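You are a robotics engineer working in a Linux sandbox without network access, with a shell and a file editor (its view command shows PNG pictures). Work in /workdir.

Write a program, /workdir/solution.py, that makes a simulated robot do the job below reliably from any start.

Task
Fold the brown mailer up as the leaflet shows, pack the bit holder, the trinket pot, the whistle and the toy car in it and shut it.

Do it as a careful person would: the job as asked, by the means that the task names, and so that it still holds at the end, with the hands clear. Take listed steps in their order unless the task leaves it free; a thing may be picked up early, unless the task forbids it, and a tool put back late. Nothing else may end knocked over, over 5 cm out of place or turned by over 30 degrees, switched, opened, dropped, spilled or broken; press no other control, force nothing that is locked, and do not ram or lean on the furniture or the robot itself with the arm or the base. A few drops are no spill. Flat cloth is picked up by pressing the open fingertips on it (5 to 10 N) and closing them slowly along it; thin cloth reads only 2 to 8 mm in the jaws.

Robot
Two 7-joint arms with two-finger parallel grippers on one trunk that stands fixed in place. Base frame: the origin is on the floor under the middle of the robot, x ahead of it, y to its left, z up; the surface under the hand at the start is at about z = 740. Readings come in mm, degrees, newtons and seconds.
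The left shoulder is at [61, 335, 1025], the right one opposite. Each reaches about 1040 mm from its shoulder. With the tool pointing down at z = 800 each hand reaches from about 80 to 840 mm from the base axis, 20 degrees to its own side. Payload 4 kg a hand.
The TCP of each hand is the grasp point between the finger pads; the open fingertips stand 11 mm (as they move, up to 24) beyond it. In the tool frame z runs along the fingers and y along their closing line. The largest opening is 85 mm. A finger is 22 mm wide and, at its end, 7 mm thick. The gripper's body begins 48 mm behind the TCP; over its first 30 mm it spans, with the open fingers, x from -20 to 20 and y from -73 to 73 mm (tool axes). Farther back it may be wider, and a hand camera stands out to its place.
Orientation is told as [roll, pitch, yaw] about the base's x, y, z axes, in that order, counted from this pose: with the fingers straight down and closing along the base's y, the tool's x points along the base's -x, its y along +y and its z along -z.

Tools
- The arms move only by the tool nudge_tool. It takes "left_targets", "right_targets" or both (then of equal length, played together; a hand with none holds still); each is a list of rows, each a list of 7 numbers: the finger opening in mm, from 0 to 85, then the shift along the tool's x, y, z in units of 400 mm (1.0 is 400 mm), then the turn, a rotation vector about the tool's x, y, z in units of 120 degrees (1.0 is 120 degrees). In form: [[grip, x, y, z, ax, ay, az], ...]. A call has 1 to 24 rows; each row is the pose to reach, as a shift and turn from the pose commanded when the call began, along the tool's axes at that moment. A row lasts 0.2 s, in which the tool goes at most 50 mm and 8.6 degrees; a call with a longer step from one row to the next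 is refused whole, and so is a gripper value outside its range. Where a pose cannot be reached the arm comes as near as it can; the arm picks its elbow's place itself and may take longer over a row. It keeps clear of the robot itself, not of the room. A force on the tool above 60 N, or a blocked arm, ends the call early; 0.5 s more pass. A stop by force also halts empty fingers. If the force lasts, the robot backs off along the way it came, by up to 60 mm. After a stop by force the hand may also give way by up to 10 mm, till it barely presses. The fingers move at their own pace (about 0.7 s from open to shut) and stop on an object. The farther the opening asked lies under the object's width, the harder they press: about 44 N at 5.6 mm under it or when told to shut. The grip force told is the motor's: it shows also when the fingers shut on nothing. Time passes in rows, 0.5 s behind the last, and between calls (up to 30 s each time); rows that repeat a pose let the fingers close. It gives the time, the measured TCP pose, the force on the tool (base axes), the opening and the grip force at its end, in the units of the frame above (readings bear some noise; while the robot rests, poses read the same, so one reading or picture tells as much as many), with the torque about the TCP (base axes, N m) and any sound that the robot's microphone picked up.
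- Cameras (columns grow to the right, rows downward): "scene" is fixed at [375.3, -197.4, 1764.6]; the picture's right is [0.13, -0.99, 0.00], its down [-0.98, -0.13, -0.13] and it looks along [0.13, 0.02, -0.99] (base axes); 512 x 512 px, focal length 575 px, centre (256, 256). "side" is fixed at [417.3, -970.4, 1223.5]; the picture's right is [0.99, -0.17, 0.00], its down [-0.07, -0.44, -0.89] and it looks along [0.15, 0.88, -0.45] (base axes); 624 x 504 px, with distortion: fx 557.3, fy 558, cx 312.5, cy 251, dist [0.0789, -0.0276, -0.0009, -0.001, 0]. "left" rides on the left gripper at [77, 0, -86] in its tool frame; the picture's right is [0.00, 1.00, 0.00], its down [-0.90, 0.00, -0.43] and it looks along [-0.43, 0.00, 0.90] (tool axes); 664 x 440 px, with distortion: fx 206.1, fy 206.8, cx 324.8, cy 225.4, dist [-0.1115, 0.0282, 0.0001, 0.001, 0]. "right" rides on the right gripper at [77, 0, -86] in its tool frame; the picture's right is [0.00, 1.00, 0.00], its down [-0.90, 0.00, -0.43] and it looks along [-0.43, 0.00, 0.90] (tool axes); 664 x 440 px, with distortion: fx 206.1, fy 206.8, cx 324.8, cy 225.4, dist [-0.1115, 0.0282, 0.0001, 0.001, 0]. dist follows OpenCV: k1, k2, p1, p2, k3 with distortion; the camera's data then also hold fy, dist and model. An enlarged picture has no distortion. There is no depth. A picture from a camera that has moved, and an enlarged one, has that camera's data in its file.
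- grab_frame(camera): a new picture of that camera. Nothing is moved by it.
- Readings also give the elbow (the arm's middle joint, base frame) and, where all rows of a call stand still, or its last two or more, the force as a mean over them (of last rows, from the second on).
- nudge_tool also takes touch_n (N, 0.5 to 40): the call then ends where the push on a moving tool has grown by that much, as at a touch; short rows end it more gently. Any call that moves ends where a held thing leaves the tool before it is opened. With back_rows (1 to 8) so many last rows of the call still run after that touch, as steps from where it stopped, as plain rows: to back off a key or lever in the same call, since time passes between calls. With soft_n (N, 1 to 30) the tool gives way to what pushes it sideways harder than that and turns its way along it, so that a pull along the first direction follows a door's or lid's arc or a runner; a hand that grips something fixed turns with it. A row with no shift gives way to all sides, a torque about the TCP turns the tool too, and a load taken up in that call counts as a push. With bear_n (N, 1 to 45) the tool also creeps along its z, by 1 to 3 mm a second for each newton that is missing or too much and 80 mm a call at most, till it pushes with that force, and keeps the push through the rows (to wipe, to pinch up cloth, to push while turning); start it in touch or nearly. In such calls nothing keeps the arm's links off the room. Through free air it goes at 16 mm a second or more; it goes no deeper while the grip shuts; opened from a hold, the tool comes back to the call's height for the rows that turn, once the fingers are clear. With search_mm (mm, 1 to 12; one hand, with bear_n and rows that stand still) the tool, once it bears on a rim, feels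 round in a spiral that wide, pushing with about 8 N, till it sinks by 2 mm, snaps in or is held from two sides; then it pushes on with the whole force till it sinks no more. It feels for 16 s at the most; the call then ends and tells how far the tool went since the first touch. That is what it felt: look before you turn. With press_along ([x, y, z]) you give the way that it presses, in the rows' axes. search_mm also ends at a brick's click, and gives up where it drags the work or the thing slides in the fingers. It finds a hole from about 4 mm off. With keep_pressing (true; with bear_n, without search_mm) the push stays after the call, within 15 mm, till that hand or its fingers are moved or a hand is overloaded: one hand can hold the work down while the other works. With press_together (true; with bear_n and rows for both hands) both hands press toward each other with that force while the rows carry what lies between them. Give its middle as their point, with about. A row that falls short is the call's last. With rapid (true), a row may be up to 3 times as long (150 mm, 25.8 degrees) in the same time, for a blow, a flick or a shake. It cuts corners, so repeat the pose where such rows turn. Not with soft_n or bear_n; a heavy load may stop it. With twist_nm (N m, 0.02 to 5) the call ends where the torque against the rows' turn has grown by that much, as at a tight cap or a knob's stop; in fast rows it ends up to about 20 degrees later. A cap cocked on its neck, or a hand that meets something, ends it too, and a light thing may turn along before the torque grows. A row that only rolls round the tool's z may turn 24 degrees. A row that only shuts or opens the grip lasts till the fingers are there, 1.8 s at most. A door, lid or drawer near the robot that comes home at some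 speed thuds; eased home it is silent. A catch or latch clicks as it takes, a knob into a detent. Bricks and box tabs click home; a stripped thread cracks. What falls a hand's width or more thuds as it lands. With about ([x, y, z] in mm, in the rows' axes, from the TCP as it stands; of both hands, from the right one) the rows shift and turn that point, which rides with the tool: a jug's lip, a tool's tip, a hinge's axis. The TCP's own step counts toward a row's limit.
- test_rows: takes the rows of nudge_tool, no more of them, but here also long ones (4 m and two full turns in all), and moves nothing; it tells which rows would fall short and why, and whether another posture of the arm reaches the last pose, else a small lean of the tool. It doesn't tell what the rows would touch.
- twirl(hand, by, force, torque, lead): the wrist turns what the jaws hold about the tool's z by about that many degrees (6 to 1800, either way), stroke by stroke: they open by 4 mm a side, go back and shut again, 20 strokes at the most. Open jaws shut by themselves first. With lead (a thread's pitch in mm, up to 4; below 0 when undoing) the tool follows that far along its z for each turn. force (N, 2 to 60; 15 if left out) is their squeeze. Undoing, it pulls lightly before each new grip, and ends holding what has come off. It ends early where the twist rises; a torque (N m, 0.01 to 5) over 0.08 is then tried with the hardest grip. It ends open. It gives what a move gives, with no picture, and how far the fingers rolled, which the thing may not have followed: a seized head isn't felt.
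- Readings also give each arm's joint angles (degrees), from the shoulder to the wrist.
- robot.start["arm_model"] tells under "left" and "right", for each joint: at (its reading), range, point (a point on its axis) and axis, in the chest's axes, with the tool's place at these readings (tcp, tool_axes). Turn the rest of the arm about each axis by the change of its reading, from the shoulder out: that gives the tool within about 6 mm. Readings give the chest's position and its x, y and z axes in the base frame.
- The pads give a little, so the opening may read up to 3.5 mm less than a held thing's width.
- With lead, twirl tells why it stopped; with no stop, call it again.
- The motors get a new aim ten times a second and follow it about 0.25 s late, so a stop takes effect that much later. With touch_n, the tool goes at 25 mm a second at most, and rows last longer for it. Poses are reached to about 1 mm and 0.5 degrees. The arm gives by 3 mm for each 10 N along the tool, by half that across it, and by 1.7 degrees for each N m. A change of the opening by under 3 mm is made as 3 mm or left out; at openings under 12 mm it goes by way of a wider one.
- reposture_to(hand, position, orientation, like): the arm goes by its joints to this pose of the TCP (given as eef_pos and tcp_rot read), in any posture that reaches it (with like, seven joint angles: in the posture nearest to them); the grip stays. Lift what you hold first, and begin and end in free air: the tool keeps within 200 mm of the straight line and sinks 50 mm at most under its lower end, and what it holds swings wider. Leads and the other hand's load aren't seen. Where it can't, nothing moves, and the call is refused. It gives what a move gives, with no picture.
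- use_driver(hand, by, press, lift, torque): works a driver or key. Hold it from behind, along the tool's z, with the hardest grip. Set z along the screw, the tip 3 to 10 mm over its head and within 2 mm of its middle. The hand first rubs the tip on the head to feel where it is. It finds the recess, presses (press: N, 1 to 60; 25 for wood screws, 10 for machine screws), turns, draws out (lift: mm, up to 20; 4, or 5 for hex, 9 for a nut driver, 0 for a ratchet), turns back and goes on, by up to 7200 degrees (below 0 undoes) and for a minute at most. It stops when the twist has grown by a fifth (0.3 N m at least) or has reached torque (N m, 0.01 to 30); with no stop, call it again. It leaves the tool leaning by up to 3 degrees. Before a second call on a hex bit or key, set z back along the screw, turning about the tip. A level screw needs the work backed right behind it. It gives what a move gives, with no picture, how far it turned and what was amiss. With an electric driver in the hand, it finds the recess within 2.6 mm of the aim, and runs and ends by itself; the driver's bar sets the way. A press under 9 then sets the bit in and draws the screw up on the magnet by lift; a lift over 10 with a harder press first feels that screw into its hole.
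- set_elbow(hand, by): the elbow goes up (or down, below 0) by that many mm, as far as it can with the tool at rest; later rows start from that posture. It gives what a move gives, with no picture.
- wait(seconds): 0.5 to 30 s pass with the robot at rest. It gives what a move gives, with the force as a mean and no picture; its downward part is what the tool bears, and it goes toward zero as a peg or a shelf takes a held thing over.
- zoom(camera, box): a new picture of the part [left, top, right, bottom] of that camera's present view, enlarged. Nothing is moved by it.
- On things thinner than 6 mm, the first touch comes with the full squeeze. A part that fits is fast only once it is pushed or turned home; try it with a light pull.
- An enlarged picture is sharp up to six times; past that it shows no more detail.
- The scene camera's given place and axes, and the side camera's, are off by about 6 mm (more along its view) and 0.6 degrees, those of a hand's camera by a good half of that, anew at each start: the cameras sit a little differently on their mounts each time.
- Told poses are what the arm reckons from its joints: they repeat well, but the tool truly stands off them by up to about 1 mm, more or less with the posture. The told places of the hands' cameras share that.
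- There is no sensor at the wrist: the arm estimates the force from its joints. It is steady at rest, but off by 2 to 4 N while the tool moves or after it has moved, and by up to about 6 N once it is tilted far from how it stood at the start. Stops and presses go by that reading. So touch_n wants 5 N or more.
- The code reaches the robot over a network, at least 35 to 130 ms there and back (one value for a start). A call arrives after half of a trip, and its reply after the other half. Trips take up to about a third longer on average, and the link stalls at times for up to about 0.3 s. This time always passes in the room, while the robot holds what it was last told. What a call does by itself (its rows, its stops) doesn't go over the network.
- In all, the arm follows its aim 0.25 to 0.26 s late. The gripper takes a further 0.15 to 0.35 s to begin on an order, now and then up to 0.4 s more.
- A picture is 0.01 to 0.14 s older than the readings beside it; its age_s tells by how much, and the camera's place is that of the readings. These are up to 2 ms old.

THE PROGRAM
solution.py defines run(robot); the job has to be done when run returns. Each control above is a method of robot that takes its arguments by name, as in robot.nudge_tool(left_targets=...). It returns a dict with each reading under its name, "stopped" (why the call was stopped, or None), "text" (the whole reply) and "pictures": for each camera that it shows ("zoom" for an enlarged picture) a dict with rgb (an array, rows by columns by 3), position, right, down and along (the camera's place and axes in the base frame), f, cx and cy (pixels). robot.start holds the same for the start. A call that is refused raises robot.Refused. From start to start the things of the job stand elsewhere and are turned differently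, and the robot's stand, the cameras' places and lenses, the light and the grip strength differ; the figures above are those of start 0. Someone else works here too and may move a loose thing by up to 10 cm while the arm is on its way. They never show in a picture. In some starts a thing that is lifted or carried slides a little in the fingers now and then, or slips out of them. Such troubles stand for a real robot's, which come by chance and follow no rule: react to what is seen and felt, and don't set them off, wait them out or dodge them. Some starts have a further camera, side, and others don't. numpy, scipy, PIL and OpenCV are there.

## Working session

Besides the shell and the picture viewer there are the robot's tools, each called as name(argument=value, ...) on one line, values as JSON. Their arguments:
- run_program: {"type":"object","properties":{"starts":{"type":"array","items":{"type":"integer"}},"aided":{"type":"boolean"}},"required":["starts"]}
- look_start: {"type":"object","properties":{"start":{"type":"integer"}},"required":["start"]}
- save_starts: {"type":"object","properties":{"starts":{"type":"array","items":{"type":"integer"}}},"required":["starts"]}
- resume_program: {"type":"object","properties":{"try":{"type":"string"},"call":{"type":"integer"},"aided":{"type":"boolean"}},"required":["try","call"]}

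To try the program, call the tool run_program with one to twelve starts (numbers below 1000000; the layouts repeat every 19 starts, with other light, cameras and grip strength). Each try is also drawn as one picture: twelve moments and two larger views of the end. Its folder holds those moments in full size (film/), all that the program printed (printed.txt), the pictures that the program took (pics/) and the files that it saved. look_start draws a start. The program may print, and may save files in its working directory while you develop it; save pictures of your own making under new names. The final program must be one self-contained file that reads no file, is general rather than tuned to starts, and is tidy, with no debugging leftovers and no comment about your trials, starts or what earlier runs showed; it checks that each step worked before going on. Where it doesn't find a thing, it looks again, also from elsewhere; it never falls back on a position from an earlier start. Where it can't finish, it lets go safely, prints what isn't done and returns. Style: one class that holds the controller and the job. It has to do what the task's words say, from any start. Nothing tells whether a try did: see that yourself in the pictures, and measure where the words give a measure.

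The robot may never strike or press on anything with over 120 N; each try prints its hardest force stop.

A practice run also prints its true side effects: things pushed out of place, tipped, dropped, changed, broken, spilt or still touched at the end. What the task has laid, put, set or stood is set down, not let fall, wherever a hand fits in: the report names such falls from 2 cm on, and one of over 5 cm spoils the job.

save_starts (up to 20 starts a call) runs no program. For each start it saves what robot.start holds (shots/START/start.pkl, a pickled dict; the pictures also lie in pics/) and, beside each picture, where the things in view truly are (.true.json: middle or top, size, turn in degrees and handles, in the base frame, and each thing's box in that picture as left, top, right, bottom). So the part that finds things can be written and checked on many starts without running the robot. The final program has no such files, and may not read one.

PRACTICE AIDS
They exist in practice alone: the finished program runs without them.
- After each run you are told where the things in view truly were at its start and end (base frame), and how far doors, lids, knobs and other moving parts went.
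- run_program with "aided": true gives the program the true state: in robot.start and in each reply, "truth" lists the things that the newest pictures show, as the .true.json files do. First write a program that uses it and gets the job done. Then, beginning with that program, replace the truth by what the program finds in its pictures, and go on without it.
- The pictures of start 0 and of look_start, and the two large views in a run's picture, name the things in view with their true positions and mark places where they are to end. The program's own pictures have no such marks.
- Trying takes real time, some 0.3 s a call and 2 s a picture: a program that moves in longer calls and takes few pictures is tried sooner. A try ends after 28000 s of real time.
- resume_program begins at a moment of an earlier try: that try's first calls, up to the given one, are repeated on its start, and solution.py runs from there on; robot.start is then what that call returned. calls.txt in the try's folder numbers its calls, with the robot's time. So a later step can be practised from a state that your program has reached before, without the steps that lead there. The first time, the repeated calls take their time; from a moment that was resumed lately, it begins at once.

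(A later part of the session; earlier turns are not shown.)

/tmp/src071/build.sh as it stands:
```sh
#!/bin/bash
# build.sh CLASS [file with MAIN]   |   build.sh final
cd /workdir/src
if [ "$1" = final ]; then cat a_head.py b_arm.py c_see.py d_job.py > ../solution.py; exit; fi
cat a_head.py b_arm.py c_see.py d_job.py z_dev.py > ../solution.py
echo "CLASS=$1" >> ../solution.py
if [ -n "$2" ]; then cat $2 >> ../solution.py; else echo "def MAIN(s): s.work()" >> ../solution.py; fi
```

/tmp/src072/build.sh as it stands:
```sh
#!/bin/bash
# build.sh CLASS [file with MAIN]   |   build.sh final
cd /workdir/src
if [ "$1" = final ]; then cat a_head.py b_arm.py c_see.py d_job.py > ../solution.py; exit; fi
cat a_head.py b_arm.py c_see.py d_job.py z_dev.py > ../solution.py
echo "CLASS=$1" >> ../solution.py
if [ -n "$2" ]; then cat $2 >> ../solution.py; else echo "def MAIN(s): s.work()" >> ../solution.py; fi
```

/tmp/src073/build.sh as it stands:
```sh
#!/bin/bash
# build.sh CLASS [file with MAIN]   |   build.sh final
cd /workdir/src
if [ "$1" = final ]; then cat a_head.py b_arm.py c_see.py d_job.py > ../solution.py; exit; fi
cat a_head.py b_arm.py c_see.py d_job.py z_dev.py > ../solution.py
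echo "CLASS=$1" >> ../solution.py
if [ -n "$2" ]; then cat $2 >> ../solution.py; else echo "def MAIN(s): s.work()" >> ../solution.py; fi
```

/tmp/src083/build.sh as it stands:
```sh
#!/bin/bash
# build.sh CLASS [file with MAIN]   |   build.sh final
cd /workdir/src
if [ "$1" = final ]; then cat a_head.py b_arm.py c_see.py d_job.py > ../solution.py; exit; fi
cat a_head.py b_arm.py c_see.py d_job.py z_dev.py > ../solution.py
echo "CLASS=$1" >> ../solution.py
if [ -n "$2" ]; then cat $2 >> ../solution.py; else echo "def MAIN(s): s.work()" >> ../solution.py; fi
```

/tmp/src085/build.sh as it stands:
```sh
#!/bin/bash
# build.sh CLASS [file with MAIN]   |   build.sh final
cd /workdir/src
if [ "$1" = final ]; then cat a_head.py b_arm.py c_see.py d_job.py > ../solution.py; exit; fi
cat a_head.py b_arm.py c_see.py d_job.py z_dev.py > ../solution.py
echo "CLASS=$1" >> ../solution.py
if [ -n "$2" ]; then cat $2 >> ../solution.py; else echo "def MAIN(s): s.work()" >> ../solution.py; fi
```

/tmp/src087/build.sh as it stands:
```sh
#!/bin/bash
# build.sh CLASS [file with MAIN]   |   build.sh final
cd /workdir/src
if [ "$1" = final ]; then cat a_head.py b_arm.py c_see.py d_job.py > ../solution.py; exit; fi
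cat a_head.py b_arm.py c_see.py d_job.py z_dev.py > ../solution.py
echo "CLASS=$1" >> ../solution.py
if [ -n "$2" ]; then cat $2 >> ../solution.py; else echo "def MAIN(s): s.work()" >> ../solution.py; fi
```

run_program(starts=[62,94,97,103,124,127,131,120], aided=true)

```text
start 62: the program ran to its end; ended at 883 s after 514 calls; force stops 0; side effects: none; picture: runs/087_start62/film.png
truly, at the start (base frame, mm): brown mailer middle [327.0, -186.0, 741.0], turned -96.0 degrees; bit holder middle [382.0, 170.0, 753.0], turned -86.0 degrees; brown mailer inside top [331.0, -187.0, 743.0], turned -96.0 degrees; trinket pot middle [481.0, 157.0, 753.0], turned -79.0 degrees; whistle middle [430.0, 193.0, 752.0], turned -94.0 degrees; toy car middle [541.0, 184.0, 754.0], turned -83.0 degrees; order tray middle [456.0, 177.0, 746.0], turned -89.0 degrees; brown mailer back wall middle [417.0, -195.0, 741.0], turned to -0.0 degrees (shut 90.0, open 0.0); brown mailer lid middle [506.0, -204.0, 741.0], turned to -0.0 degrees (shut 90.0, open 0.0); brown mailer left back ear middle [428.0, -73.0, 741.0], turned to 0.0 degrees (shut 90.0, open 0.0); brown mailer left lid wing middle [518.0, -96.0, 741.0], turned to 0.0 degrees (shut 90.0, open 0.0); brown mailer left outer wall middle [340.0, -60.0, 741.0], turned to 0.0 degrees (shut 90.0, open 0.0); brown mailer right back ear middle [404.0, -317.0, 741.0], turned to 0.0 degrees (shut 90.0, open 0.0); brown mailer right lid wing middle [496.0, -312.0, 741.0], turned to 0.0 degrees (shut 90.0, open 0.0); brown mailer left wall top middle [343.0, -27.0, 741.0], turned to 0.0 degrees (shut 90.0, open 0.0); brown mailer tuck flap middle [591.0, -212.0, 741.0], turned to -0.0 degrees (shut 90.0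, open 0.0)
truly, at the end (base frame, mm): brown mailer middle [454.0, -115.0, 741.0], turned -90.0 degrees; bit holder middle [453.0, -67.0, 752.0], turned -90.0 degrees; brown mailer inside top [458.0, -115.0, 743.0], turned -90.0 degrees; trinket pot middle [491.0, -116.0, 752.0], turned 90.0 degrees; whistle middle [428.0, -113.0, 751.0], turned -172.0 degrees; toy car middle [454.0, -166.0, 753.0], turned -91.0 degrees; brown mailer left wall top middle [455.0, -20.0, 800.0], turned to 83.1 degrees (shut 90.0, open 0.0); brown mailer right wall top middle [454.0, -210.0, 800.0], turned to 84.0 degrees (shut 90.0, open 0.0); brown mailer left outer wall middle [455.0, -17.0, 771.0], turned to 89.6 degrees (shut 90.0, open 0.0); brown mailer right outer wall middle [454.0, -214.0, 771.0], turned to 89.5 degrees (shut 90.0, open 0.0); brown mailer left lid wing middle [454.0, -28.0, 776.0], turned to 90.2 degrees (shut 90.0, open 0.0); brown mailer left inner wall middle [455.0, -24.0, 772.0], turned to 96.1 degrees (shut 90.0, open 0.0); brown mailer left front ear middle [420.0, -20.0, 770.0], turned to 89.5 degrees (shut 90.0, open 0.0); brown mailer right lid wing middle [454.0, -202.0, 776.0], turned to 89.7 degrees (shut 90.0, open 0.0); brown mailer right front ear middle [420.0, -210.0, 770.0], turned to 89.5 degrees (shut 90.0, open 0.0); brown mailer right inner wall middle [454.0, -207.0, 772.0], turned to 95.3 degrees (shut 90.0, open 0.0)
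truly, parts that move: brown mailer back wall turns from 90 (shut) to 0 (open) degrees: -0 at the start, -0 to 139 on the way, 91.1 at the end; brown mailer lid turns from 90 (shut) to 0 (open) degrees: -0 at the start, -68.3 to 91.1 on the way, 91.1 at the end; brown mailer left back ear turns from 90 (shut) to 0 (open) degrees: 0 at the start, -8.8 to 128.9 on the way, 89.6 at the end; brown mailer left lid wing turns from 90 (shut) to 0 (open) degrees: 0 at the start, -0.7 to 156.5 on the way, 90.2 at the end; brown mailer left outer wall turns from 90 (shut) to 0 (open) degrees: 0 at the start, 0 to 100.7 on the way, 89.6 at the end; brown mailer right back ear turns from 90 (shut) to 0 (open) degrees: 0 at the start, -8.8 to 129.9 on the way, 89.5 at the end; brown mailer right lid wing turns from 90 (shut) to 0 (open) degrees: 0 at the start, -8.5 to 155 on the way, 89.7 at the end; brown mailer left wall top turns from 90 (shut) to 0 (open) degrees: 0 at the start, 0 to 97.5 on the way, 83.1 at the end
The mailer is folded, packed and shut.
elbow 92 at 258 calls 514

start 94: the program ran to its end; ended at 857 s after 507 calls; force stops 0; side effects: none; picture: runs/087_start94/film.png
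truly, at the start (base frame, mm): brown mailer middle [466.0, -143.0, 741.0], turned -84.0 degrees; bit holder middle [477.0, 171.0, 753.0], turned -88.0 degrees; brown mailer inside top [470.0, -143.0, 743.0], turned -84.0 degrees; trinket pot middle [576.0, 155.0, 753.0], turned -81.0 degrees; whistle middle [526.0, 192.0, 752.0], turned -96.0 degrees; toy car middle [636.0, 179.0, 754.0], turned -85.0 degrees; order tray middle [551.0, 175.0, 746.0], turned -91.0 degrees; brown mailer front wall middle [376.0, -153.0, 741.0], turned to 0.0 degrees (shut 90.0, open 0.0); brown mailer left outer wall middle [452.0, -17.0, 741.0], turned to 0.0 degrees (shut 90.0, open 0.0); brown mailer back wall middle [556.0, -134.0, 741.0], turned to -0.0 degrees (shut 90.0, open 0.0); brown mailer left front ear middle [364.0, -32.0, 741.0], turned to -0.0 degrees (shut 90.0, open 0.0); brown mailer left wall top middle [448.0, 15.0, 741.0], turned to 0.0 degrees (shut 90.0, open 0.0); brown mailer left back ear middle [541.0, -12.0, 741.0], turned to 0.0 degrees (shut 90.0, open 0.0); brown mailer left inner wall middle [445.0, 47.0, 741.0], turned to 0.0 degrees (shut 90.0, open 0.0); brown mailer right outer wall middle [479.0, -270.0, 741.0], turned to 0.0 degrees (shut 90.0, open 0.0); brown mailer right front ear middle [390.0, -275.0, 741.0], turned to -0.0 degrees (shut 90.0, open 0.0)
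truly, at the end (base frame, mm): brown mailer middle [516.0, -123.0, 741.0], turned -93.0 degrees; bit holder middle [518.0, -75.0, 752.0], turned -94.0 degrees; brown mailer inside top [520.0, -124.0, 743.0], turned -93.0 degrees; trinket pot middle [548.0, -126.0, 752.0], turned 147.0 degrees; whistle middle [491.0, -120.0, 751.0], turned -171.0 degrees; toy car middle [512.0, -176.0, 753.0], turned -93.0 degrees; brown mailer left wall top middle [521.0, -28.0, 800.0], turned to 83.4 degrees (shut 90.0, open 0.0); brown mailer right wall top middle [512.0, -219.0, 800.0], turned to 83.1 degrees (shut 90.0, open 0.0); brown mailer left outer wall middle [522.0, -25.0, 771.0], turned to 89.6 degrees (shut 90.0, open 0.0); brown mailer right outer wall middle [511.0, -222.0, 771.0], turned to 89.6 degrees (shut 90.0, open 0.0); brown mailer left lid wing middle [521.0, -37.0, 776.0], turned to 91.0 degrees (shut 90.0, open 0.0); brown mailer left inner wall middle [521.0, -32.0, 772.0], turned to 95.8 degrees (shut 90.0, open 0.0); brown mailer right front ear middle [477.0, -217.0, 770.0], turned to 89.5 degrees (shut 90.0, open 0.0); brown mailer right lid wing middle [512.0, -210.0, 776.0], turned to 90.2 degrees (shut 90.0, open 0.0); brown mailer left front ear middle [487.0, -27.0, 770.0], turned to 89.5 degrees (shut 90.0, open 0.0); brown mailer right inner wall middle [512.0, -215.0, 772.0], turned to 96.1 degrees (shut 90.0, open 0.0)
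truly, parts that move: brown mailer front wall turns from 90 (shut) to 0 (open) degrees: 0 at the start, 0 to 132.8 on the way, 89.3 at the end; brown mailer left outer wall turns from 90 (shut) to 0 (open) degrees: 0 at the start, 0 to 101.8 on the way, 89.6 at the end; brown mailer back wall turns from 90 (shut) to 0 (open) degrees: -0 at the start, -0 to 136.9 on the way, 91.1 at the end; brown mailer left front ear turns from 90 (shut) to 0 (open) degrees: -0 at the start, -0 to 131.2 on the way, 89.5 at the end; brown mailer left wall top turns from 90 (shut) to 0 (open) degrees: 0 at the start, 0 to 97.3 on the way, 83.4 at the end; brown mailer left back ear turns from 90 (shut) to 0 (open) degrees: 0 at the start, -4.6 to 129 on the way, 89.6 at the end; brown mailer left inner wall turns from 90 (shut) to 0 (open) degrees: 0 at the start, 0 to 101.1 on the way, 95.8 at the end; brown mailer right outer wall turns from 90 (shut) to 0 (open) degrees: 0 at the start, 0 to 97.3 on the way, 89.6 at the end
The mailer is folded, packed and shut.
elbow 14 at 352 calls 507

start 97: the program ran to its end; ended at 891 s after 528 calls; force stops 0; side effects: none; picture: runs/087_start97/film.png
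truly, at the start (base frame, mm): brown mailer middle [446.0, -197.0, 741.0], turned -78.0 degrees; bit holder middle [436.0, 137.0, 753.0], turned -90.0 degrees; brown mailer inside top [450.0, -196.0, 743.0], turned -78.0 degrees; trinket pot middle [533.0, 116.0, 753.0], turned -83.0 degrees; whistle middle [485.0, 155.0, 752.0], turned -98.0 degrees; toy car middle [595.0, 137.0, 754.0], turned -87.0 degrees; order tray middle [510.0, 137.0, 746.0], turned -93.0 degrees; brown mailer front wall middle [358.0, -216.0, 741.0], turned to 0.0 degrees (shut 90.0, open 0.0); brown mailer left outer wall middle [420.0, -72.0, 741.0], turned to 0.0 degrees (shut 90.0, open 0.0); brown mailer back wall middle [535.0, -178.0, 741.0], turned to -0.0 degrees (shut 90.0, open 0.0); brown mailer left front ear middle [333.0, -96.0, 741.0], turned to -0.0 degrees (shut 90.0, open 0.0); brown mailer left inner wall middle [406.0, -10.0, 741.0], turned to 0.0 degrees (shut 90.0, open 0.0); brown mailer left wall top middle [413.0, -41.0, 741.0], turned to 0.0 degrees (shut 90.0, open 0.0); brown mailer left back ear middle [508.0, -59.0, 741.0], turned to 0.0 degrees (shut 90.0, open 0.0); brown mailer right outer wall middle [473.0, -322.0, 741.0], turned to 0.0 degrees (shut 90.0, open 0.0); brown mailer right front ear middle [385.0, -335.0, 741.0], turned to -0.0 degrees (shut 90.0, open 0.0)
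truly, at the end (base frame, mm): brown mailer middle [508.0, -117.0, 741.0], turned -93.0 degrees; bit holder middle [510.0, -68.0, 752.0], turned -94.0 degrees; brown mailer inside top [512.0, -117.0, 743.0], turned -93.0 degrees; trinket pot middle [540.0, -120.0, 752.0], turned 144.0 degrees; whistle middle [483.0, -113.0, 751.0], turned -179.0 degrees; toy car middle [503.0, -167.0, 753.0], turned -93.0 degrees; brown mailer right wall top middle [503.0, -212.0, 800.0], turned to 84.1 degrees (shut 90.0, open 0.0); brown mailer left wall top middle [514.0, -22.0, 800.0], turned to 82.4 degrees (shut 90.0, open 0.0); order tray middle [510.0, 137.0, 746.0], turned -93.0 degrees; brown mailer right outer wall middle [502.0, -215.0, 771.0], turned to 89.5 degrees (shut 90.0, open 0.0); brown mailer left outer wall middle [514.0, -18.0, 771.0], turned to 89.6 degrees (shut 90.0, open 0.0); brown mailer right lid wing middle [503.0, -203.0, 776.0], turned to 90.5 degrees (shut 90.0, open 0.0); brown mailer right front ear middle [468.0, -209.0, 770.0], turned to 89.5 degrees (shut 90.0, open 0.0); brown mailer left lid wing middle [513.0, -30.0, 776.0], turned to 91.2 degrees (shut 90.0, open 0.0); brown mailer right inner wall middle [503.0, -208.0, 772.0], turned to 95.2 degrees (shut 90.0, open 0.0); brown mailer left inner wall middle [514.0, -25.0, 772.0], turned to 96.8 degrees (shut 90.0, open 0.0)
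truly, parts that move: brown mailer front wall turns from 90 (shut) to 0 (open) degrees: 0 at the start, 0 to 132.5 on the way, 89.2 at the end; brown mailer left outer wall turns from 90 (shut) to 0 (open) degrees: 0 at the start, 0 to 100.4 on the way, 89.6 at the end; brown mailer back wall turns from 90 (shut) to 0 (open) degrees: -0 at the start, -0 to 138.6 on the way, 91.2 at the end; brown mailer left front ear turns from 90 (shut) to 0 (open) degrees: -0 at the start, -0 to 129.7 on the way, 89.5 at the end; brown mailer left inner wall turns from 90 (shut) to 0 (open) degrees: 0 at the start, 0 to 109.8 on the way, 96.8 at the end; brown mailer left wall top turns from 90 (shut) to 0 (open) degrees: 0 at the start, -0.1 to 97.7 on the way, 82.4 at the end; brown mailer left back ear turns from 90 (shut) to 0 (open) degrees: 0 at the start, -8 to 128.3 on the way, 89.6 at the end; brown mailer right outer wall turns from 90 (shut) to 0 (open) degrees: 0 at the start, 0 to 96.5 on the way, 89.5 at the end
The mailer is folded, packed and shut.
elbow 97 at 252 calls 528

start 103: the program ran to its end; ended at 850 s after 536 calls; force stops 0; side effects: none; picture: runs/087_start103/film.png
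truly, at the start (base frame, mm): brown mailer middle [390.0, -221.0, 741.0], turned -113.0 degrees; bit holder middle [332.0, 157.0, 753.0], turned -85.0 degrees; brown mailer inside top [393.0, -223.0, 743.0], turned -113.0 degrees; trinket pot middle [431.0, 147.0, 753.0], turned -78.0 degrees; whistle middle [379.0, 181.0, 752.0], turned -93.0 degrees; toy car middle [490.0, 174.0, 754.0], turned -82.0 degrees; order tray middle [405.0, 166.0, 746.0], turned -88.0 degrees; brown mailer back wall middle [473.0, -256.0, 741.0], turned to -0.0 degrees (shut 90.0, open 0.0); brown mailer lid middle [555.0, -291.0, 741.0], turned to -0.0 degrees (shut 90.0, open 0.0); brown mailer left back ear middle [519.0, -143.0, 741.0], turned to 0.0 degrees (shut 90.0, open 0.0); brown mailer left lid wing middle [598.0, -191.0, 741.0], turned to 0.0 degrees (shut 90.0, open 0.0); brown mailer right back ear middle [425.0, -369.0, 741.0], turned to 0.0 degrees (shut 90.0, open 0.0); brown mailer left outer wall middle [439.0, -104.0, 741.0], turned to 0.0 degrees (shut 90.0, open 0.0); brown mailer right lid wing middle [514.0, -391.0, 741.0], turned to 0.0 degrees (shut 90.0, open 0.0); brown mailer tuck flap middle [634.0, -324.0, 741.0], turned to -0.0 degrees (shut 90.0, open 0.0); brown mailer left wall top middle [452.0, -74.0, 741.0], turned to 0.0 degrees (shut 90.0, open 0.0)
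truly, at the end (base frame, mm): brown mailer middle [460.0, -110.0, 741.0], turned -92.0 degrees; bit holder middle [461.0, -59.0, 752.0], turned -92.0 degrees; brown mailer inside top [464.0, -110.0, 743.0], turned -92.0 degrees; trinket pot middle [492.0, -110.0, 752.0], turned 147.0 degrees; whistle middle [435.0, -107.0, 751.0], turned -176.0 degrees; toy car middle [456.0, -160.0, 753.0], turned -92.0 degrees; brown mailer left wall top middle [462.0, -14.0, 800.0], turned to 82.4 degrees (shut 90.0, open 0.0); brown mailer right wall top middle [457.0, -205.0, 800.0], turned to 83.7 degrees (shut 90.0, open 0.0); brown mailer left outer wall middle [462.0, -11.0, 771.0], turned to 89.6 degrees (shut 90.0, open 0.0); brown mailer right outer wall middle [457.0, -208.0, 771.0], turned to 89.6 degrees (shut 90.0, open 0.0); brown mailer left lid wing middle [462.0, -23.0, 776.0], turned to 91.7 degrees (shut 90.0, open 0.0); brown mailer left inner wall middle [462.0, -18.0, 772.0], turned to 96.8 degrees (shut 90.0, open 0.0); brown mailer right front ear middle [423.0, -204.0, 770.0], turned to 89.5 degrees (shut 90.0, open 0.0); brown mailer right lid wing middle [457.0, -196.0, 776.0], turned to 90.3 degrees (shut 90.0, open 0.0); brown mailer left front ear middle [428.0, -14.0, 770.0], turned to 89.5 degrees (shut 90.0, open 0.0); brown mailer right inner wall middle [457.0, -201.0, 772.0], turned to 95.6 degrees (shut 90.0, open 0.0)
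truly, parts that move: brown mailer back wall turns from 90 (shut) to 0 (open) degrees: -0 at the start, -0 to 139.3 on the way, 91.1 at the end; brown mailer lid turns from 90 (shut) to 0 (open) degrees: -0 at the start, -68.4 to 91.1 on the way, 91.1 at the end; brown mailer left back ear turns from 90 (shut) to 0 (open) degrees: 0 at the start, -9.5 to 128.8 on the way, 89.6 at the end; brown mailer left lid wing turns from 90 (shut) to 0 (open) degrees: 0 at the start, 0 to 158.3 on the way, 91.7 at the end; brown mailer right back ear turns from 90 (shut) to 0 (open) degrees: 0 at the start, -9.5 to 129.1 on the way, 89.5 at the end; brown mailer left outer wall turns from 90 (shut) to 0 (open) degrees: 0 at the start, 0 to 99.9 on the way, 89.6 at the end; brown mailer right lid wing turns from 90 (shut) to 0 (open) degrees: 0 at the start, -9.1 to 156.2 on the way, 90.3 at the end; brown mailer tuck flap turns from 90 (shut) to 0 (open) degrees: -0 at the start, -0 to 111.5 on the way, 88.5 at the end
The mailer is folded, packed and shut.
elbow 93 at 257 calls 536

start 124: the program ran to its end; ended at 838 s after 504 calls; force stops 0; side effects: none; picture: runs/087_start124/film.png
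truly, at the start (base frame, mm): brown mailer middle [492.0, -113.0, 741.0], turned -45.0 degrees; bit holder middle [481.0, 265.0, 753.0], turned -87.0 degrees; brown mailer inside top [495.0, -110.0, 743.0], turned -45.0 degrees; trinket pot middle [580.0, 250.0, 753.0], turned -80.0 degrees; whistle middle [529.0, 286.0, 752.0], turned -95.0 degrees; toy car middle [640.0, 275.0, 754.0], turned -84.0 degrees; brown mailer back wall middle [556.0, -49.0, 741.0], turned to -0.0 degrees (shut 90.0, open 0.0); brown mailer right outer wall middle [583.0, -203.0, 741.0], turned to 0.0 degrees (shut 90.0, open 0.0); brown mailer front wall middle [429.0, -178.0, 741.0], turned to 0.0 degrees (shut 90.0, open 0.0); brown mailer right back ear middle [642.0, -135.0, 741.0], turned to 0.0 degrees (shut 90.0, open 0.0); brown mailer right wall top middle [606.0, -225.0, 741.0], turned to 0.0 degrees (shut 90.0, open 0.0); brown mailer right front ear middle [517.0, -263.0, 741.0], turned to -0.0 degrees (shut 90.0, open 0.0); order tray middle [555.0, 270.0, 746.0], turned -90.0 degrees; brown mailer right inner wall middle [629.0, -248.0, 741.0], turned to 0.0 degrees (shut 90.0, open 0.0); brown mailer left outer wall middle [401.0, -24.0, 741.0], turned to 0.0 degrees (shut 90.0, open 0.0); brown mailer lid middle [618.0, 15.0, 741.0], turned to 0.0 degrees (shut 90.0, open 0.0)
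truly, at the end (base frame, mm): brown mailer middle [542.0, -26.0, 741.0], turned -92.0 degrees; bit holder middle [542.0, 25.0, 752.0], turned -92.0 degrees; brown mailer inside top [546.0, -26.0, 743.0], turned -92.0 degrees; trinket pot middle [574.0, -26.0, 752.0], turned 144.0 degrees; whistle middle [516.0, -21.0, 751.0], turned -170.0 degrees; toy car middle [539.0, -76.0, 753.0], turned -92.0 degrees; brown mailer left wall top middle [545.0, 69.0, 800.0], turned to 82.5 degrees (shut 90.0, open 0.0); brown mailer right wall top middle [538.0, -121.0, 800.0], turned to 83.1 degrees (shut 90.0, open 0.0); brown mailer left outer wall middle [545.0, 73.0, 771.0], turned to 89.6 degrees (shut 90.0, open 0.0); brown mailer right outer wall middle [538.0, -124.0, 771.0], turned to 89.6 degrees (shut 90.0, open 0.0); brown mailer left lid wing middle [544.0, 61.0, 776.0], turned to 90.2 degrees (shut 90.0, open 0.0); brown mailer left inner wall middle [545.0, 66.0, 772.0], turned to 96.7 degrees (shut 90.0, open 0.0); brown mailer left front ear middle [510.0, 71.0, 770.0], turned to 89.5 degrees (shut 90.0, open 0.0); brown mailer right lid wing middle [538.0, -113.0, 776.0], turned to 90.2 degrees (shut 90.0, open 0.0); brown mailer right inner wall middle [538.0, -117.0, 772.0], turned to 96.2 degrees (shut 90.0, open 0.0); brown mailer right front ear middle [504.0, -120.0, 770.0], turned to 89.5 degrees (shut 90.0, open 0.0)
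truly, parts that move: brown mailer back wall turns from 90 (shut) to 0 (open) degrees: -0 at the start, -0 to 140.5 on the way, 91.2 at the end; brown mailer right outer wall turns from 90 (shut) to 0 (open) degrees: 0 at the start, 0 to 97.5 on the way, 89.6 at the end; brown mailer front wall turns from 90 (shut) to 0 (open) degrees: 0 at the start, 0 to 131.8 on the way, 89.2 at the end; brown mailer right back ear turns from 90 (shut) to 0 (open) degrees: 0 at the start, -11.9 to 129.7 on the way, 89.5 at the end; brown mailer right wall top turns from 90 (shut) to 0 (open) degrees: 0 at the start, -0.1 to 98.1 on the way, 83.1 at the end; brown mailer right front ear turns from 90 (shut) to 0 (open) degrees: -0 at the start, -0 to 132.1 on the way, 89.5 at the end; brown mailer right inner wall turns from 90 (shut) to 0 (open) degrees: 0 at the start, 0 to 109 on the way, 96.2 at the end; brown mailer left outer wall turns from 90 (shut) to 0 (open) degrees: 0 at the start, 0 to 100.5 on the way, 89.6 at the end
The mailer is folded, packed and shut.
elbow 11 at 249 calls 504

start 127: the program ran to its end; ended at 845 s after 502 calls; force stops 0; side effects: none; picture: runs/087_start127/film.png
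truly, at the start (base frame, mm): brown mailer middle [362.0, -111.0, 741.0], turned -111.0 degrees; bit holder middle [377.0, 234.0, 753.0], turned -87.0 degrees; brown mailer inside top [366.0, -112.0, 743.0], turned -111.0 degrees; trinket pot middle [476.0, 218.0, 753.0], turned -80.0 degrees; whistle middle [425.0, 255.0, 752.0], turned -95.0 degrees; toy car middle [536.0, 243.0, 754.0], turned -84.0 degrees; brown mailer lid middle [530.0, -174.0, 741.0], turned to -0.0 degrees (shut 90.0, open 0.0); brown mailer back wall middle [447.0, -143.0, 741.0], turned to -0.0 degrees (shut 90.0, open 0.0); brown mailer left lid wing middle [570.0, -74.0, 741.0], turned to 0.0 degrees (shut 90.0, open 0.0); brown mailer tuck flap middle [610.0, -205.0, 741.0], turned to -0.0 degrees (shut 90.0, open 0.0); brown mailer left back ear middle [489.0, -28.0, 741.0], turned to 0.0 degrees (shut 90.0, open 0.0); brown mailer right lid wing middle [493.0, -276.0, 741.0], turned to 0.0 degrees (shut 90.0, open 0.0); brown mailer right back ear middle [402.0, -257.0, 741.0], turned to 0.0 degrees (shut 90.0, open 0.0); brown mailer left outer wall middle [407.0, 8.0, 741.0], turned to 0.0 degrees (shut 90.0, open 0.0); brown mailer left wall top middle [419.0, 39.0, 741.0], turned to 0.0 degrees (shut 90.0, open 0.0); order tray middle [451.0, 238.0, 746.0], turned -90.0 degrees
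truly, at the end (base frame, mm): brown mailer middle [488.0, -54.0, 741.0], turned -95.0 degrees; bit holder middle [490.0, -4.0, 752.0], turned -94.0 degrees; brown mailer inside top [492.0, -54.0, 743.0], turned -95.0 degrees; trinket pot middle [518.0, -57.0, 752.0], turned 137.0 degrees; whistle middle [462.0, -52.0, 751.0], turned 179.0 degrees; toy car middle [483.0, -104.0, 753.0], turned -97.0 degrees; brown mailer right wall top middle [481.0, -149.0, 800.0], turned to 83.2 degrees (shut 90.0, open 0.0); brown mailer left wall top middle [496.0, 41.0, 800.0], turned to 83.2 degrees (shut 90.0, open 0.0); brown mailer right outer wall middle [480.0, -152.0, 771.0], turned to 89.6 degrees (shut 90.0, open 0.0); brown mailer left outer wall middle [496.0, 44.0, 771.0], turned to 89.6 degrees (shut 90.0, open 0.0); brown mailer right lid wing middle [481.0, -141.0, 776.0], turned to 89.3 degrees (shut 90.0, open 0.0); brown mailer left lid wing middle [495.0, 33.0, 776.0], turned to 89.8 degrees (shut 90.0, open 0.0); brown mailer right inner wall middle [481.0, -145.0, 772.0], turned to 96.0 degrees (shut 90.0, open 0.0); brown mailer right front ear middle [446.0, -146.0, 770.0], turned to 89.5 degrees (shut 90.0, open 0.0); brown mailer left inner wall middle [495.0, 37.0, 772.0], turned to 96.0 degrees (shut 90.0, open 0.0); brown mailer left front ear middle [461.0, 44.0, 770.0], turned to 89.5 degrees (shut 90.0, open 0.0)
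truly, parts that move: brown mailer lid turns from 90 (shut) to 0 (open) degrees: -0 at the start, -68.8 to 91 on the way, 91 at the end; brown mailer back wall turns from 90 (shut) to 0 (open) degrees: -0 at the start, -0 to 139.9 on the way, 91.2 at the end; brown mailer left lid wing turns from 90 (shut) to 0 (open) degrees: 0 at the start, 0 to 155.4 on the way, 89.8 at the end; brown mailer tuck flap turns from 90 (shut) to 0 (open) degrees: -0 at the start, -0 to 111.6 on the way, 88.6 at the end; brown mailer left back ear turns from 90 (shut) to 0 (open) degrees: 0 at the start, -10.8 to 129.1 on the way, 89.6 at the end; brown mailer right lid wing turns from 90 (shut) to 0 (open) degrees: 0 at the start, -10.1 to 153.6 on the way, 89.3 at the end; brown mailer right back ear turns from 90 (shut) to 0 (open) degrees: 0 at the start, -10.8 to 131 on the way, 89.5 at the end; brown mailer left outer wall turns from 90 (shut) to 0 (open) degrees: 0 at the start, 0 to 98.8 on the way, 89.6 at the end
The mailer is folded, packed and shut.
elbow 1 at 436 calls 502

start 131: the program ran to its end; ended at 851 s after 524 calls; force stops 0; side effects: none; picture: runs/087_start131/film.png
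truly, at the start (base frame, mm): brown mailer middle [423.0, -237.0, 741.0], turned -86.0 degrees; bit holder middle [430.0, 91.0, 753.0], turned -105.0 degrees; brown mailer inside top [427.0, -237.0, 743.0], turned -86.0 degrees; trinket pot middle [520.0, 46.0, 753.0], turned -98.0 degrees; whistle middle [483.0, 97.0, 752.0], turned -113.0 degrees; toy car middle [585.0, 52.0, 754.0], turned -102.0 degrees; order tray middle [502.0, 73.0, 746.0], turned -108.0 degrees; brown mailer left outer wall middle [414.0, -110.0, 741.0], turned to 0.0 degrees (shut 90.0, open 0.0); brown mailer front wall middle [333.0, -244.0, 741.0], turned to 0.0 degrees (shut 90.0, open 0.0); brown mailer back wall middle [514.0, -231.0, 741.0], turned to -0.0 degrees (shut 90.0, open 0.0); brown mailer left front ear middle [325.0, -122.0, 741.0], turned to -0.0 degrees (shut 90.0, open 0.0); brown mailer left wall top middle [412.0, -78.0, 741.0], turned to 0.0 degrees (shut 90.0, open 0.0); brown mailer left inner wall middle [409.0, -46.0, 741.0], turned to 0.0 degrees (shut 90.0, open 0.0); brown mailer left back ear middle [503.0, -109.0, 741.0], turned to 0.0 degrees (shut 90.0, open 0.0); brown mailer right outer wall middle [432.0, -364.0, 741.0], turned to 0.0 degrees (shut 90.0, open 0.0); brown mailer right front ear middle [343.0, -366.0, 741.0], turned to -0.0 degrees (shut 90.0, open 0.0)
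truly, at the end (base frame, mm): brown mailer middle [457.0, -211.0, 741.0], turned -94.0 degrees; bit holder middle [459.0, -162.0, 752.0], turned -94.0 degrees; brown mailer inside top [461.0, -211.0, 743.0], turned -94.0 degrees; trinket pot middle [489.0, -212.0, 752.0], turned 146.0 degrees; whistle middle [433.0, -204.0, 751.0], turned -164.0 degrees; toy car middle [453.0, -261.0, 753.0], turned -94.0 degrees; brown mailer right wall top middle [449.0, -306.0, 800.0], turned to 84.3 degrees (shut 90.0, open 0.0); brown mailer left wall top middle [464.0, -116.0, 800.0], turned to 82.4 degrees (shut 90.0, open 0.0); brown mailer right outer wall middle [449.0, -309.0, 771.0], turned to 89.5 degrees (shut 90.0, open 0.0); brown mailer left outer wall middle [464.0, -112.0, 771.0], turned to 89.6 degrees (shut 90.0, open 0.0); brown mailer right lid wing middle [450.0, -297.0, 776.0], turned to 91.2 degrees (shut 90.0, open 0.0); brown mailer right front ear middle [415.0, -303.0, 770.0], turned to 89.5 degrees (shut 90.0, open 0.0); brown mailer right inner wall middle [450.0, -302.0, 772.0], turned to 95.0 degrees (shut 90.0, open 0.0); brown mailer left lid wing middle [463.0, -124.0, 776.0], turned to 90.1 degrees (shut 90.0, open 0.0); brown mailer left inner wall middle [463.0, -119.0, 772.0], turned to 96.8 degrees (shut 90.0, open 0.0); brown mailer left front ear middle [429.0, -113.0, 770.0], turned to 89.5 degrees (shut 90.0, open 0.0)
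truly, parts that move: brown mailer left outer wall turns from 90 (shut) to 0 (open) degrees: 0 at the start, 0 to 101.2 on the way, 89.6 at the end; brown mailer front wall turns from 90 (shut) to 0 (open) degrees: 0 at the start, 0 to 133.3 on the way, 89.3 at the end; brown mailer back wall turns from 90 (shut) to 0 (open) degrees: -0 at the start, -0 to 139.2 on the way, 91.1 at the end; brown mailer left front ear turns from 90 (shut) to 0 (open) degrees: -0 at the start, -0 to 131.8 on the way, 89.5 at the end; brown mailer left wall top turns from 90 (shut) to 0 (open) degrees: 0 at the start, 0 to 97.8 on the way, 82.4 at the end; brown mailer left inner wall turns from 90 (shut) to 0 (open) degrees: 0 at the start, 0 to 108.9 on the way, 96.8 at the end; brown mailer left back ear turns from 90 (shut) to 0 (open) degrees: 0 at the start, -9.4 to 129.1 on the way, 89.6 at the end; brown mailer right outer wall turns from 90 (shut) to 0 (open) degrees: 0 at the start, 0 to 96.5 on the way, 89.5 at the end
The mailer is folded, packed and shut.
elbow 108 at 276 calls 524

start 120: the program ran to its end; ended at 862 s after 510 calls; force stops 0; side effects: none; picture: runs/087_start120/film.png
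truly, at the start (base frame, mm): brown mailer middle [388.0, -100.0, 741.0], turned -89.0 degrees; bit holder middle [373.0, 219.0, 753.0], turned -91.0 degrees; brown mailer inside top [392.0, -100.0, 743.0], turned -89.0 degrees; trinket pot middle [471.0, 197.0, 753.0], turned -84.0 degrees; whistle middle [423.0, 237.0, 752.0], turned -99.0 degrees; toy car middle [532.0, 217.0, 754.0], turned -88.0 degrees; brown mailer lid middle [567.0, -98.0, 741.0], turned to -0.0 degrees (shut 90.0, open 0.0); brown mailer back wall middle [478.0, -99.0, 741.0], turned to -0.0 degrees (shut 90.0, open 0.0); brown mailer right lid wing middle [570.0, -206.0, 741.0], turned to 0.0 degrees (shut 90.0, open 0.0); brown mailer tuck flap middle [652.0, -96.0, 741.0], turned to -0.0 degrees (shut 90.0, open 0.0); brown mailer left lid wing middle [567.0, 11.0, 741.0], turned to 0.0 degrees (shut 90.0, open 0.0); brown mailer right back ear middle [479.0, -221.0, 741.0], turned to 0.0 degrees (shut 90.0, open 0.0); brown mailer left back ear middle [475.0, 23.0, 741.0], turned to 0.0 degrees (shut 90.0, open 0.0); brown mailer right outer wall middle [389.0, -228.0, 741.0], turned to 0.0 degrees (shut 90.0, open 0.0); brown mailer left outer wall middle [386.0, 27.0, 741.0], turned to 0.0 degrees (shut 90.0, open 0.0); brown mailer right wall top middle [390.0, -260.0, 741.0], turned to 0.0 degrees (shut 90.0, open 0.0)
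truly, at the end (base frame, mm): brown mailer middle [503.0, -86.0, 741.0], turned -92.0 degrees; bit holder middle [503.0, -36.0, 752.0], turned -92.0 degrees; brown mailer inside top [507.0, -86.0, 743.0], turned -92.0 degrees; trinket pot middle [535.0, -86.0, 752.0], turned 146.0 degrees; whistle middle [478.0, -83.0, 751.0], turned -172.0 degrees; toy car middle [501.0, -136.0, 753.0], turned -91.0 degrees; brown mailer left wall top middle [505.0, 10.0, 800.0], turned to 82.8 degrees (shut 90.0, open 0.0); brown mailer right wall top middle [500.0, -181.0, 800.0], turned to 83.9 degrees (shut 90.0, open 0.0); brown mailer left outer wall middle [506.0, 13.0, 771.0], turned to 89.6 degrees (shut 90.0, open 0.0); brown mailer right outer wall middle [500.0, -184.0, 771.0], turned to 89.6 degrees (shut 90.0, open 0.0); brown mailer left lid wing middle [505.0, 1.0, 776.0], turned to 90.6 degrees (shut 90.0, open 0.0); brown mailer left inner wall middle [505.0, 6.0, 772.0], turned to 96.4 degrees (shut 90.0, open 0.0); brown mailer left front ear middle [471.0, 11.0, 770.0], turned to 89.5 degrees (shut 90.0, open 0.0); brown mailer right lid wing middle [500.0, -173.0, 776.0], turned to 89.4 degrees (shut 90.0, open 0.0); brown mailer right front ear middle [465.0, -180.0, 770.0], turned to 89.5 degrees (shut 90.0, open 0.0); brown mailer right inner wall middle [500.0, -177.0, 772.0], turned to 95.4 degrees (shut 90.0, open 0.0)
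truly, parts that move: brown mailer lid turns from 90 (shut) to 0 (open) degrees: -0 at the start, -68.6 to 90.9 on the way, 90.9 at the end; brown mailer back wall turns from 90 (shut) to 0 (open) degrees: -0 at the start, -0 to 138.8 on the way, 91.3 at the end; brown mailer right lid wing turns from 90 (shut) to 0 (open) degrees: 0 at the start, -10.2 to 155.1 on the way, 89.4 at the end; brown mailer tuck flap turns from 90 (shut) to 0 (open) degrees: -0 at the start, -0 to 112.4 on the way, 88.7 at the end; brown mailer left lid wing turns from 90 (shut) to 0 (open) degrees: 0 at the start, -0.1 to 157 on the way, 90.6 at the end; brown mailer right back ear turns from 90 (shut) to 0 (open) degrees: 0 at the start, -8.4 to 129.3 on the way, 89.5 at the end; brown mailer left back ear turns from 90 (shut) to 0 (open) degrees: 0 at the start, -8.4 to 129.3 on the way, 89.6 at the end; brown mailer right outer wall turns from 90 (shut) to 0 (open) degrees: 0 at the start, 0 to 96.8 on the way, 89.6 at the end
The mailer is folded, packed and shut.
elbow 13 at 441 calls 510
```

```bash
cd /workdir; for r in runs/087_*; do echo "$r: $(grep -c FAILED $r/log.txt) failed, $(grep -c LETGO $r/log.txt) letgo, clicks $(grep -o 'click' $r/log.txt | wc -l)"; done; ls runs/087_start62 | head -20; grep -h 'heard' runs/087_start62/log.txt | cut -c1-220
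```

```text
runs/087_start103: 0 failed, 0 letgo, clicks 4
runs/087_start120: 0 failed, 0 letgo, clicks 4
runs/087_start124: 0 failed, 0 letgo, clicks 4
runs/087_start127: 0 failed, 0 letgo, clicks 4
runs/087_start131: 0 failed, 0 letgo, clicks 4
runs/087_start62: 0 failed, 0 letgo, clicks 4
runs/087_start94: 0 failed, 0 letgo, clicks 4
runs/087_start97: 0 failed, 0 letgo, clicks 4
calls.txt
film
film.png
log.txt
look001.pkl
look002.pkl
look003.pkl
look004.pkl
look005.pkl
look006.pkl
look007.pkl
look008.pkl
look009.pkl
look010.pkl
look011.pkl
look012.pkl
look013.pkl
look014.pkl
look015.pkl
look016.pkl
[289] 508 roll_in L(-95.2,-2.6,4.4|-5,-0,19|9) LT=80 LI=100 heard: click, click # [77, 55, 52, 99, -52, 43, -5] [3, 35, -16, 110, 15, 36, 62] [143, -8, 1262]
[326] 580 roll_in R(95.4,-2.6,4.3|1,-5,22|10) RT=81 RI=99 heard: click, click # [71, 45, 50, 100, -53, 49, 91] [30, 36, 16, 123, -32, 13, 15] [166, 43, 1314]
```

View /workdir/runs/087_start103/film.png

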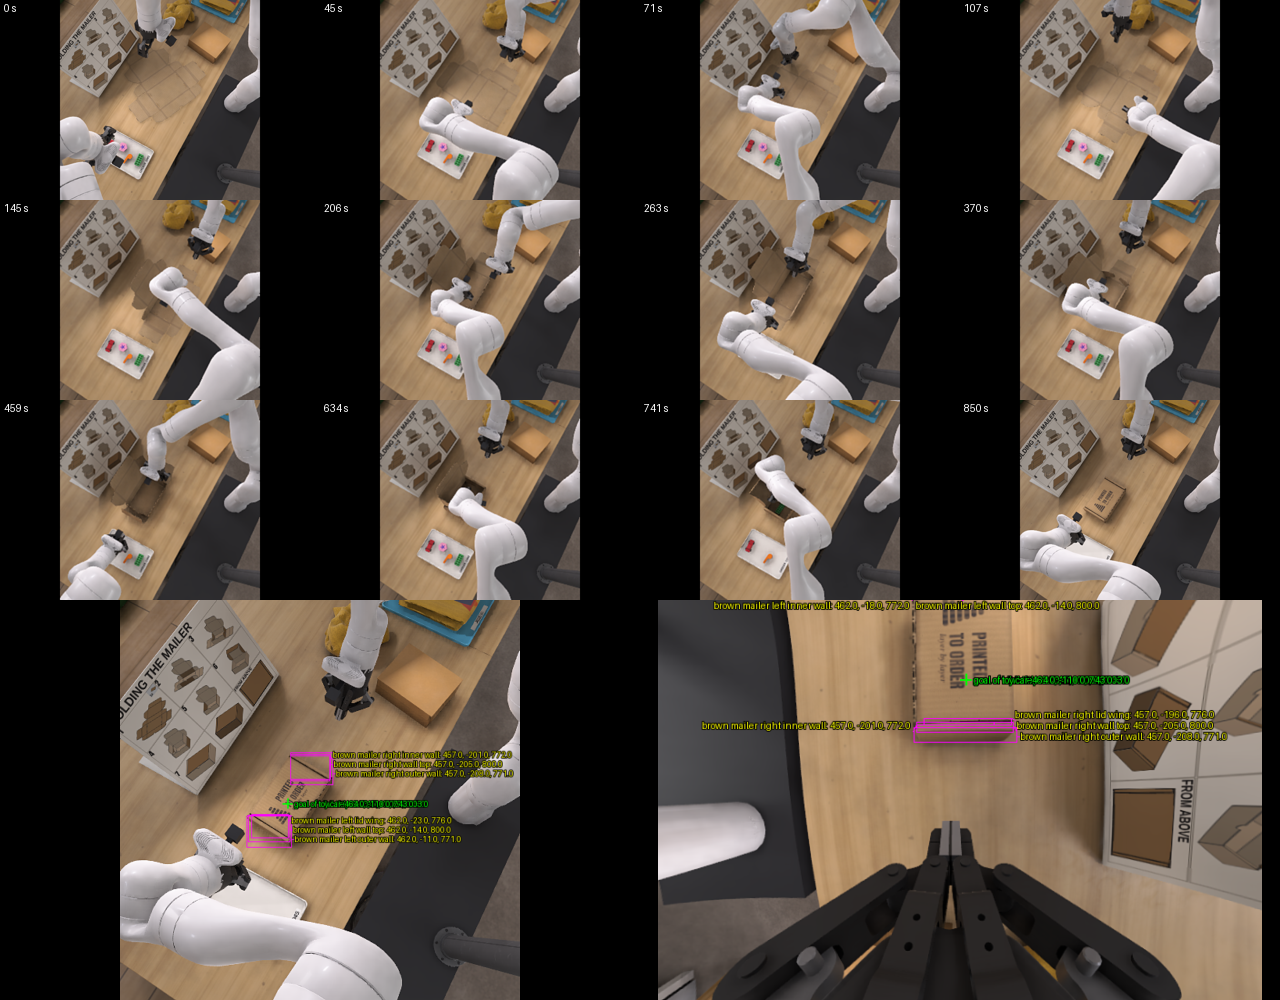

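```bash
cd /workdir; src/build.sh final; python -m pyflakes solution.py 2>&1 | head; awk 'length>120{print FILENAME": "FNR": "length}' src/[a-d]_*.py; python - <<'E'
import ast,re
src=open('solution.py').read(); t=ast.parse(src)
names=[]
for n in t.body:
    if isinstance(n,ast.Assign):
        for x in ast.walk(n.targets[0]):
            if isinstance(x,ast.Name): names.append(x.id)
    if isinstance(n,ast.FunctionDef): names.append(n.name)
    if isinstance(n,ast.ClassDef): names+= [m.name for m in n.body if isinstance(m,ast.FunctionDef)]
print([n for n in names if len(re.findall(r'\b'+n+r'\b',src))<2])
for f in ast.walk(t):
    if isinstance(f,ast.FunctionDef):
        used={x.id for x in ast.walk(f) if isinstance(x,ast.Name) and isinstance(x.ctx,ast.Load)}
        un=[a.arg for a in f.args.args if a.arg not in used and a.arg not in('_',)]
        st={x.id for x in ast.walk(f) if isinstance(x,ast.Name) and isinstance(x.ctx,ast.Store)}-used-{'_'}
        if un or st: print(f.name,un,st)
E
grep -l 'left the tool' runs/08[3-7]*/log.txt; grep -h 'left the tool' runs/08[3-7]*/log.txt | cut -c1-200 | head -20
```

```text
python3.13: No module named pyflakes
src/c_see.py: 18: 129
src/c_see.py: 35: 123
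src/c_see.py: 90: 121
src/c_see.py: 116: 125
src/c_see.py: 181: 124
src/d_job.py: 116: 129
src/d_job.py: 122: 125
src/d_job.py: 123: 121
src/d_job.py: 168: 124
src/d_job.py: 255: 127
src/d_job.py: 281: 121
src/d_job.py: 380: 121
src/d_job.py: 419: 121
src/d_job.py: 425: 124
src/d_job.py: 428: 126
['__init__', 'run']
seen_marks ['self'] set()
runs/083_start58/log.txt
runs/083_start60/log.txt
runs/083_start61/log.txt
runs/083_start62/log.txt
runs/083_start64/log.txt
runs/083_start66/log.txt
runs/083_start67/log.txt
runs/083_start69/log.txt
runs/085_start106/log.txt
runs/085_start109/log.txt
runs/085_start58/log.txt
runs/085_start62/log.txt
runs/085_start64/log.txt
runs/085_start91/log.txt
runs/085_start92/log.txt
runs/085_start94/log.txt
runs/085_start95/log.txt
runs/085_start97/log.txt
runs/086_start58/log.txt
runs/087_start103/log.txt
runs/087_start120/log.txt
runs/087_start124/log.txt
runs/087_start127/log.txt
runs/087_start131/log.txt
runs/087_start62/log.txt
runs/087_start94/log.txt
runs/087_start97/log.txt
[59] 90 retire L(-25.3,170.6,74.9|1,-1,-1|40) box=(410,-221,-90,0) stopped in row 3 (left hand): the held thing left the tool; the commanded pose is now the measured one # [49, 61, 36, 60, -66, 63, 87
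[506] 842 shut R(27.9,-52.1,124.5|0,1,-2|52) lid=55 tuck=-11 stopped in row 2 (right hand): the held thing left the tool; the commanded pose is now the measured one # [63, 57, 64, 100, -84, 74, -58] [
[49] 85 retire L(-25.3,170.9,78.1|-0,-1,-1|40) box=(429,-156,-89,0) stopped in row 3 (left hand): the held thing left the tool; the commanded pose is now the measured one # [50, 61, 49, 68, -77, 70, 9
[464] 791 shut R(28.3,-30.8,98.9|-0,-2,3|35) lid=60 tuck=109 stopped in row 8 (right hand): the held thing left the tool; the commanded pose is now the measured one # [59, 59, 65, 95, -84, 77, -58] [2
[49] 73 retire L(-22.9,171.6,77.9|-0,0,0|40) box=(421,-206,-88,0) stopped in row 3 (left hand): the held thing left the tool; the commanded pose is now the measured one # [48, 60, 37, 62, -68, 63, 90]
[263] 434 roll_in L(-93.9,-3.8,11.9|1,1,1|12) LFE=90 LO=90 LT=70 LI=108 RO=22 box=(515,-169,-89,0) stopped in row 13 (left hand): the held thing left the tool; the commanded pose is now the measured o
[51] 76 retire L(-21.1,171.2,80.3|-1,2,1|40) box=(340,-156,-90,0) stopped in row 3 (left hand): the held thing left the tool; the commanded pose is now the measured one # [54, 51, 39, 84, -71, 59, 104
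[506] 833 shut R(27.6,-41.1,103.3|1,-1,1|43) lid=62 tuck=-25 box=(459,-114,-89,0) stopped in row 7 (right hand): the held thing left the tool; the commanded pose is now the measured one # [66, 55, 66,
[512] 844 shut R(29.2,-51.2,123.3|-2,-1,0|52) lid=55 tuck=-10 stopped in row 2 (right hand): the held thing left the tool; the commanded pose is now the measured one # [66, 55, 66, 108, -84, 74, -51] 
[545] 894 shut R(27.8,-51.9,124.2|-1,-2,0|52) lid=55 tuck=-11 stopped in row 2 (right hand): the held thing left the tool; the commanded pose is now the measured one # [68, 56, 69, 109, -86, 75, -53] 
[576] 944 shut R(27.6,-51.7,124.2|-0,1,0|52) lid=54 tuck=-13 stopped in row 2 (right hand): the held thing left the tool; the commanded pose is now the measured one # [69, 58, 70, 110, -87, 77, -54] [
[609] 991 shut R(29.1,-52.2,122.8|-1,-2,1|52) lid=55 tuck=-14 stopped in row 2 (right hand): the held thing left the tool; the commanded pose is now the measured one # [70, 59, 72, 110, -88, 78, -54] 
[49] 82 retire L(-21.6,170.1,76.7|1,-1,-1|39) box=(419,-173,-93,0) stopped in row 3 (left hand): the held thing left the tool; the commanded pose is now the measured one # [48, 61, 42, 62, -71, 69, 95
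[49] 76 retire L(-20.7,171.2,71.4|1,1,-2|39) box=(413,-164,-92,0) stopped in row 3 (left hand): the held thing left the tool; the commanded pose is now the measured one # [46, 59, 35, 65, -67, 63, 96]
[58] 92 retire L(-21.9,170.1,79.6|0,3,-1|40) box=(450,-60,-88,0) stopped in row 3 (left hand): the held thing left the tool; the commanded pose is now the measured one # [35, 55, 33, 72, -64, 64, 105]
[59] 91 retire L(-23.6,172.7,69.3|-2,0,-1|39) box=(389,-168,-89,0) stopped in row 3 (left hand): the held thing left the tool; the commanded pose is now the measured one # [49, 56, 36, 75, -70, 59, 99
[49] 74 retire L(-20.2,170.4,77.0|1,1,1|40) box=(424,-160,-89,0) stopped in row 3 (left hand): the held thing left the tool; the commanded pose is now the measured one # [45, 58, 36, 66, -67, 64, 95] 
[69] 104 retire L(-20.8,170.1,77.6|-1,-1,-1|40) box=(422,-174,-91,0) stopped in row 3 (left hand): the held thing left the tool; the commanded pose is now the measured one # [47, 60, 38, 63, -68, 65, 
[332] 536 roll_in R(90.9,-3.2,12.1|-4,-0,-1|21) RT=38 RI=129 stopped in row 7 (right hand): the held thing left the tool; the commanded pose is now the measured one # [66, 54, 54, 86, -57, 59, 96] [24
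[580] 923 shut R(28.7,-30.9,99.1|-3,-2,0|35) lid=60 tuck=107 box=(516,-110,-96,0) stopped in row 7 (right hand): the held thing left the tool; the commanded pose is now the measured one # [58, 63, 69,
```

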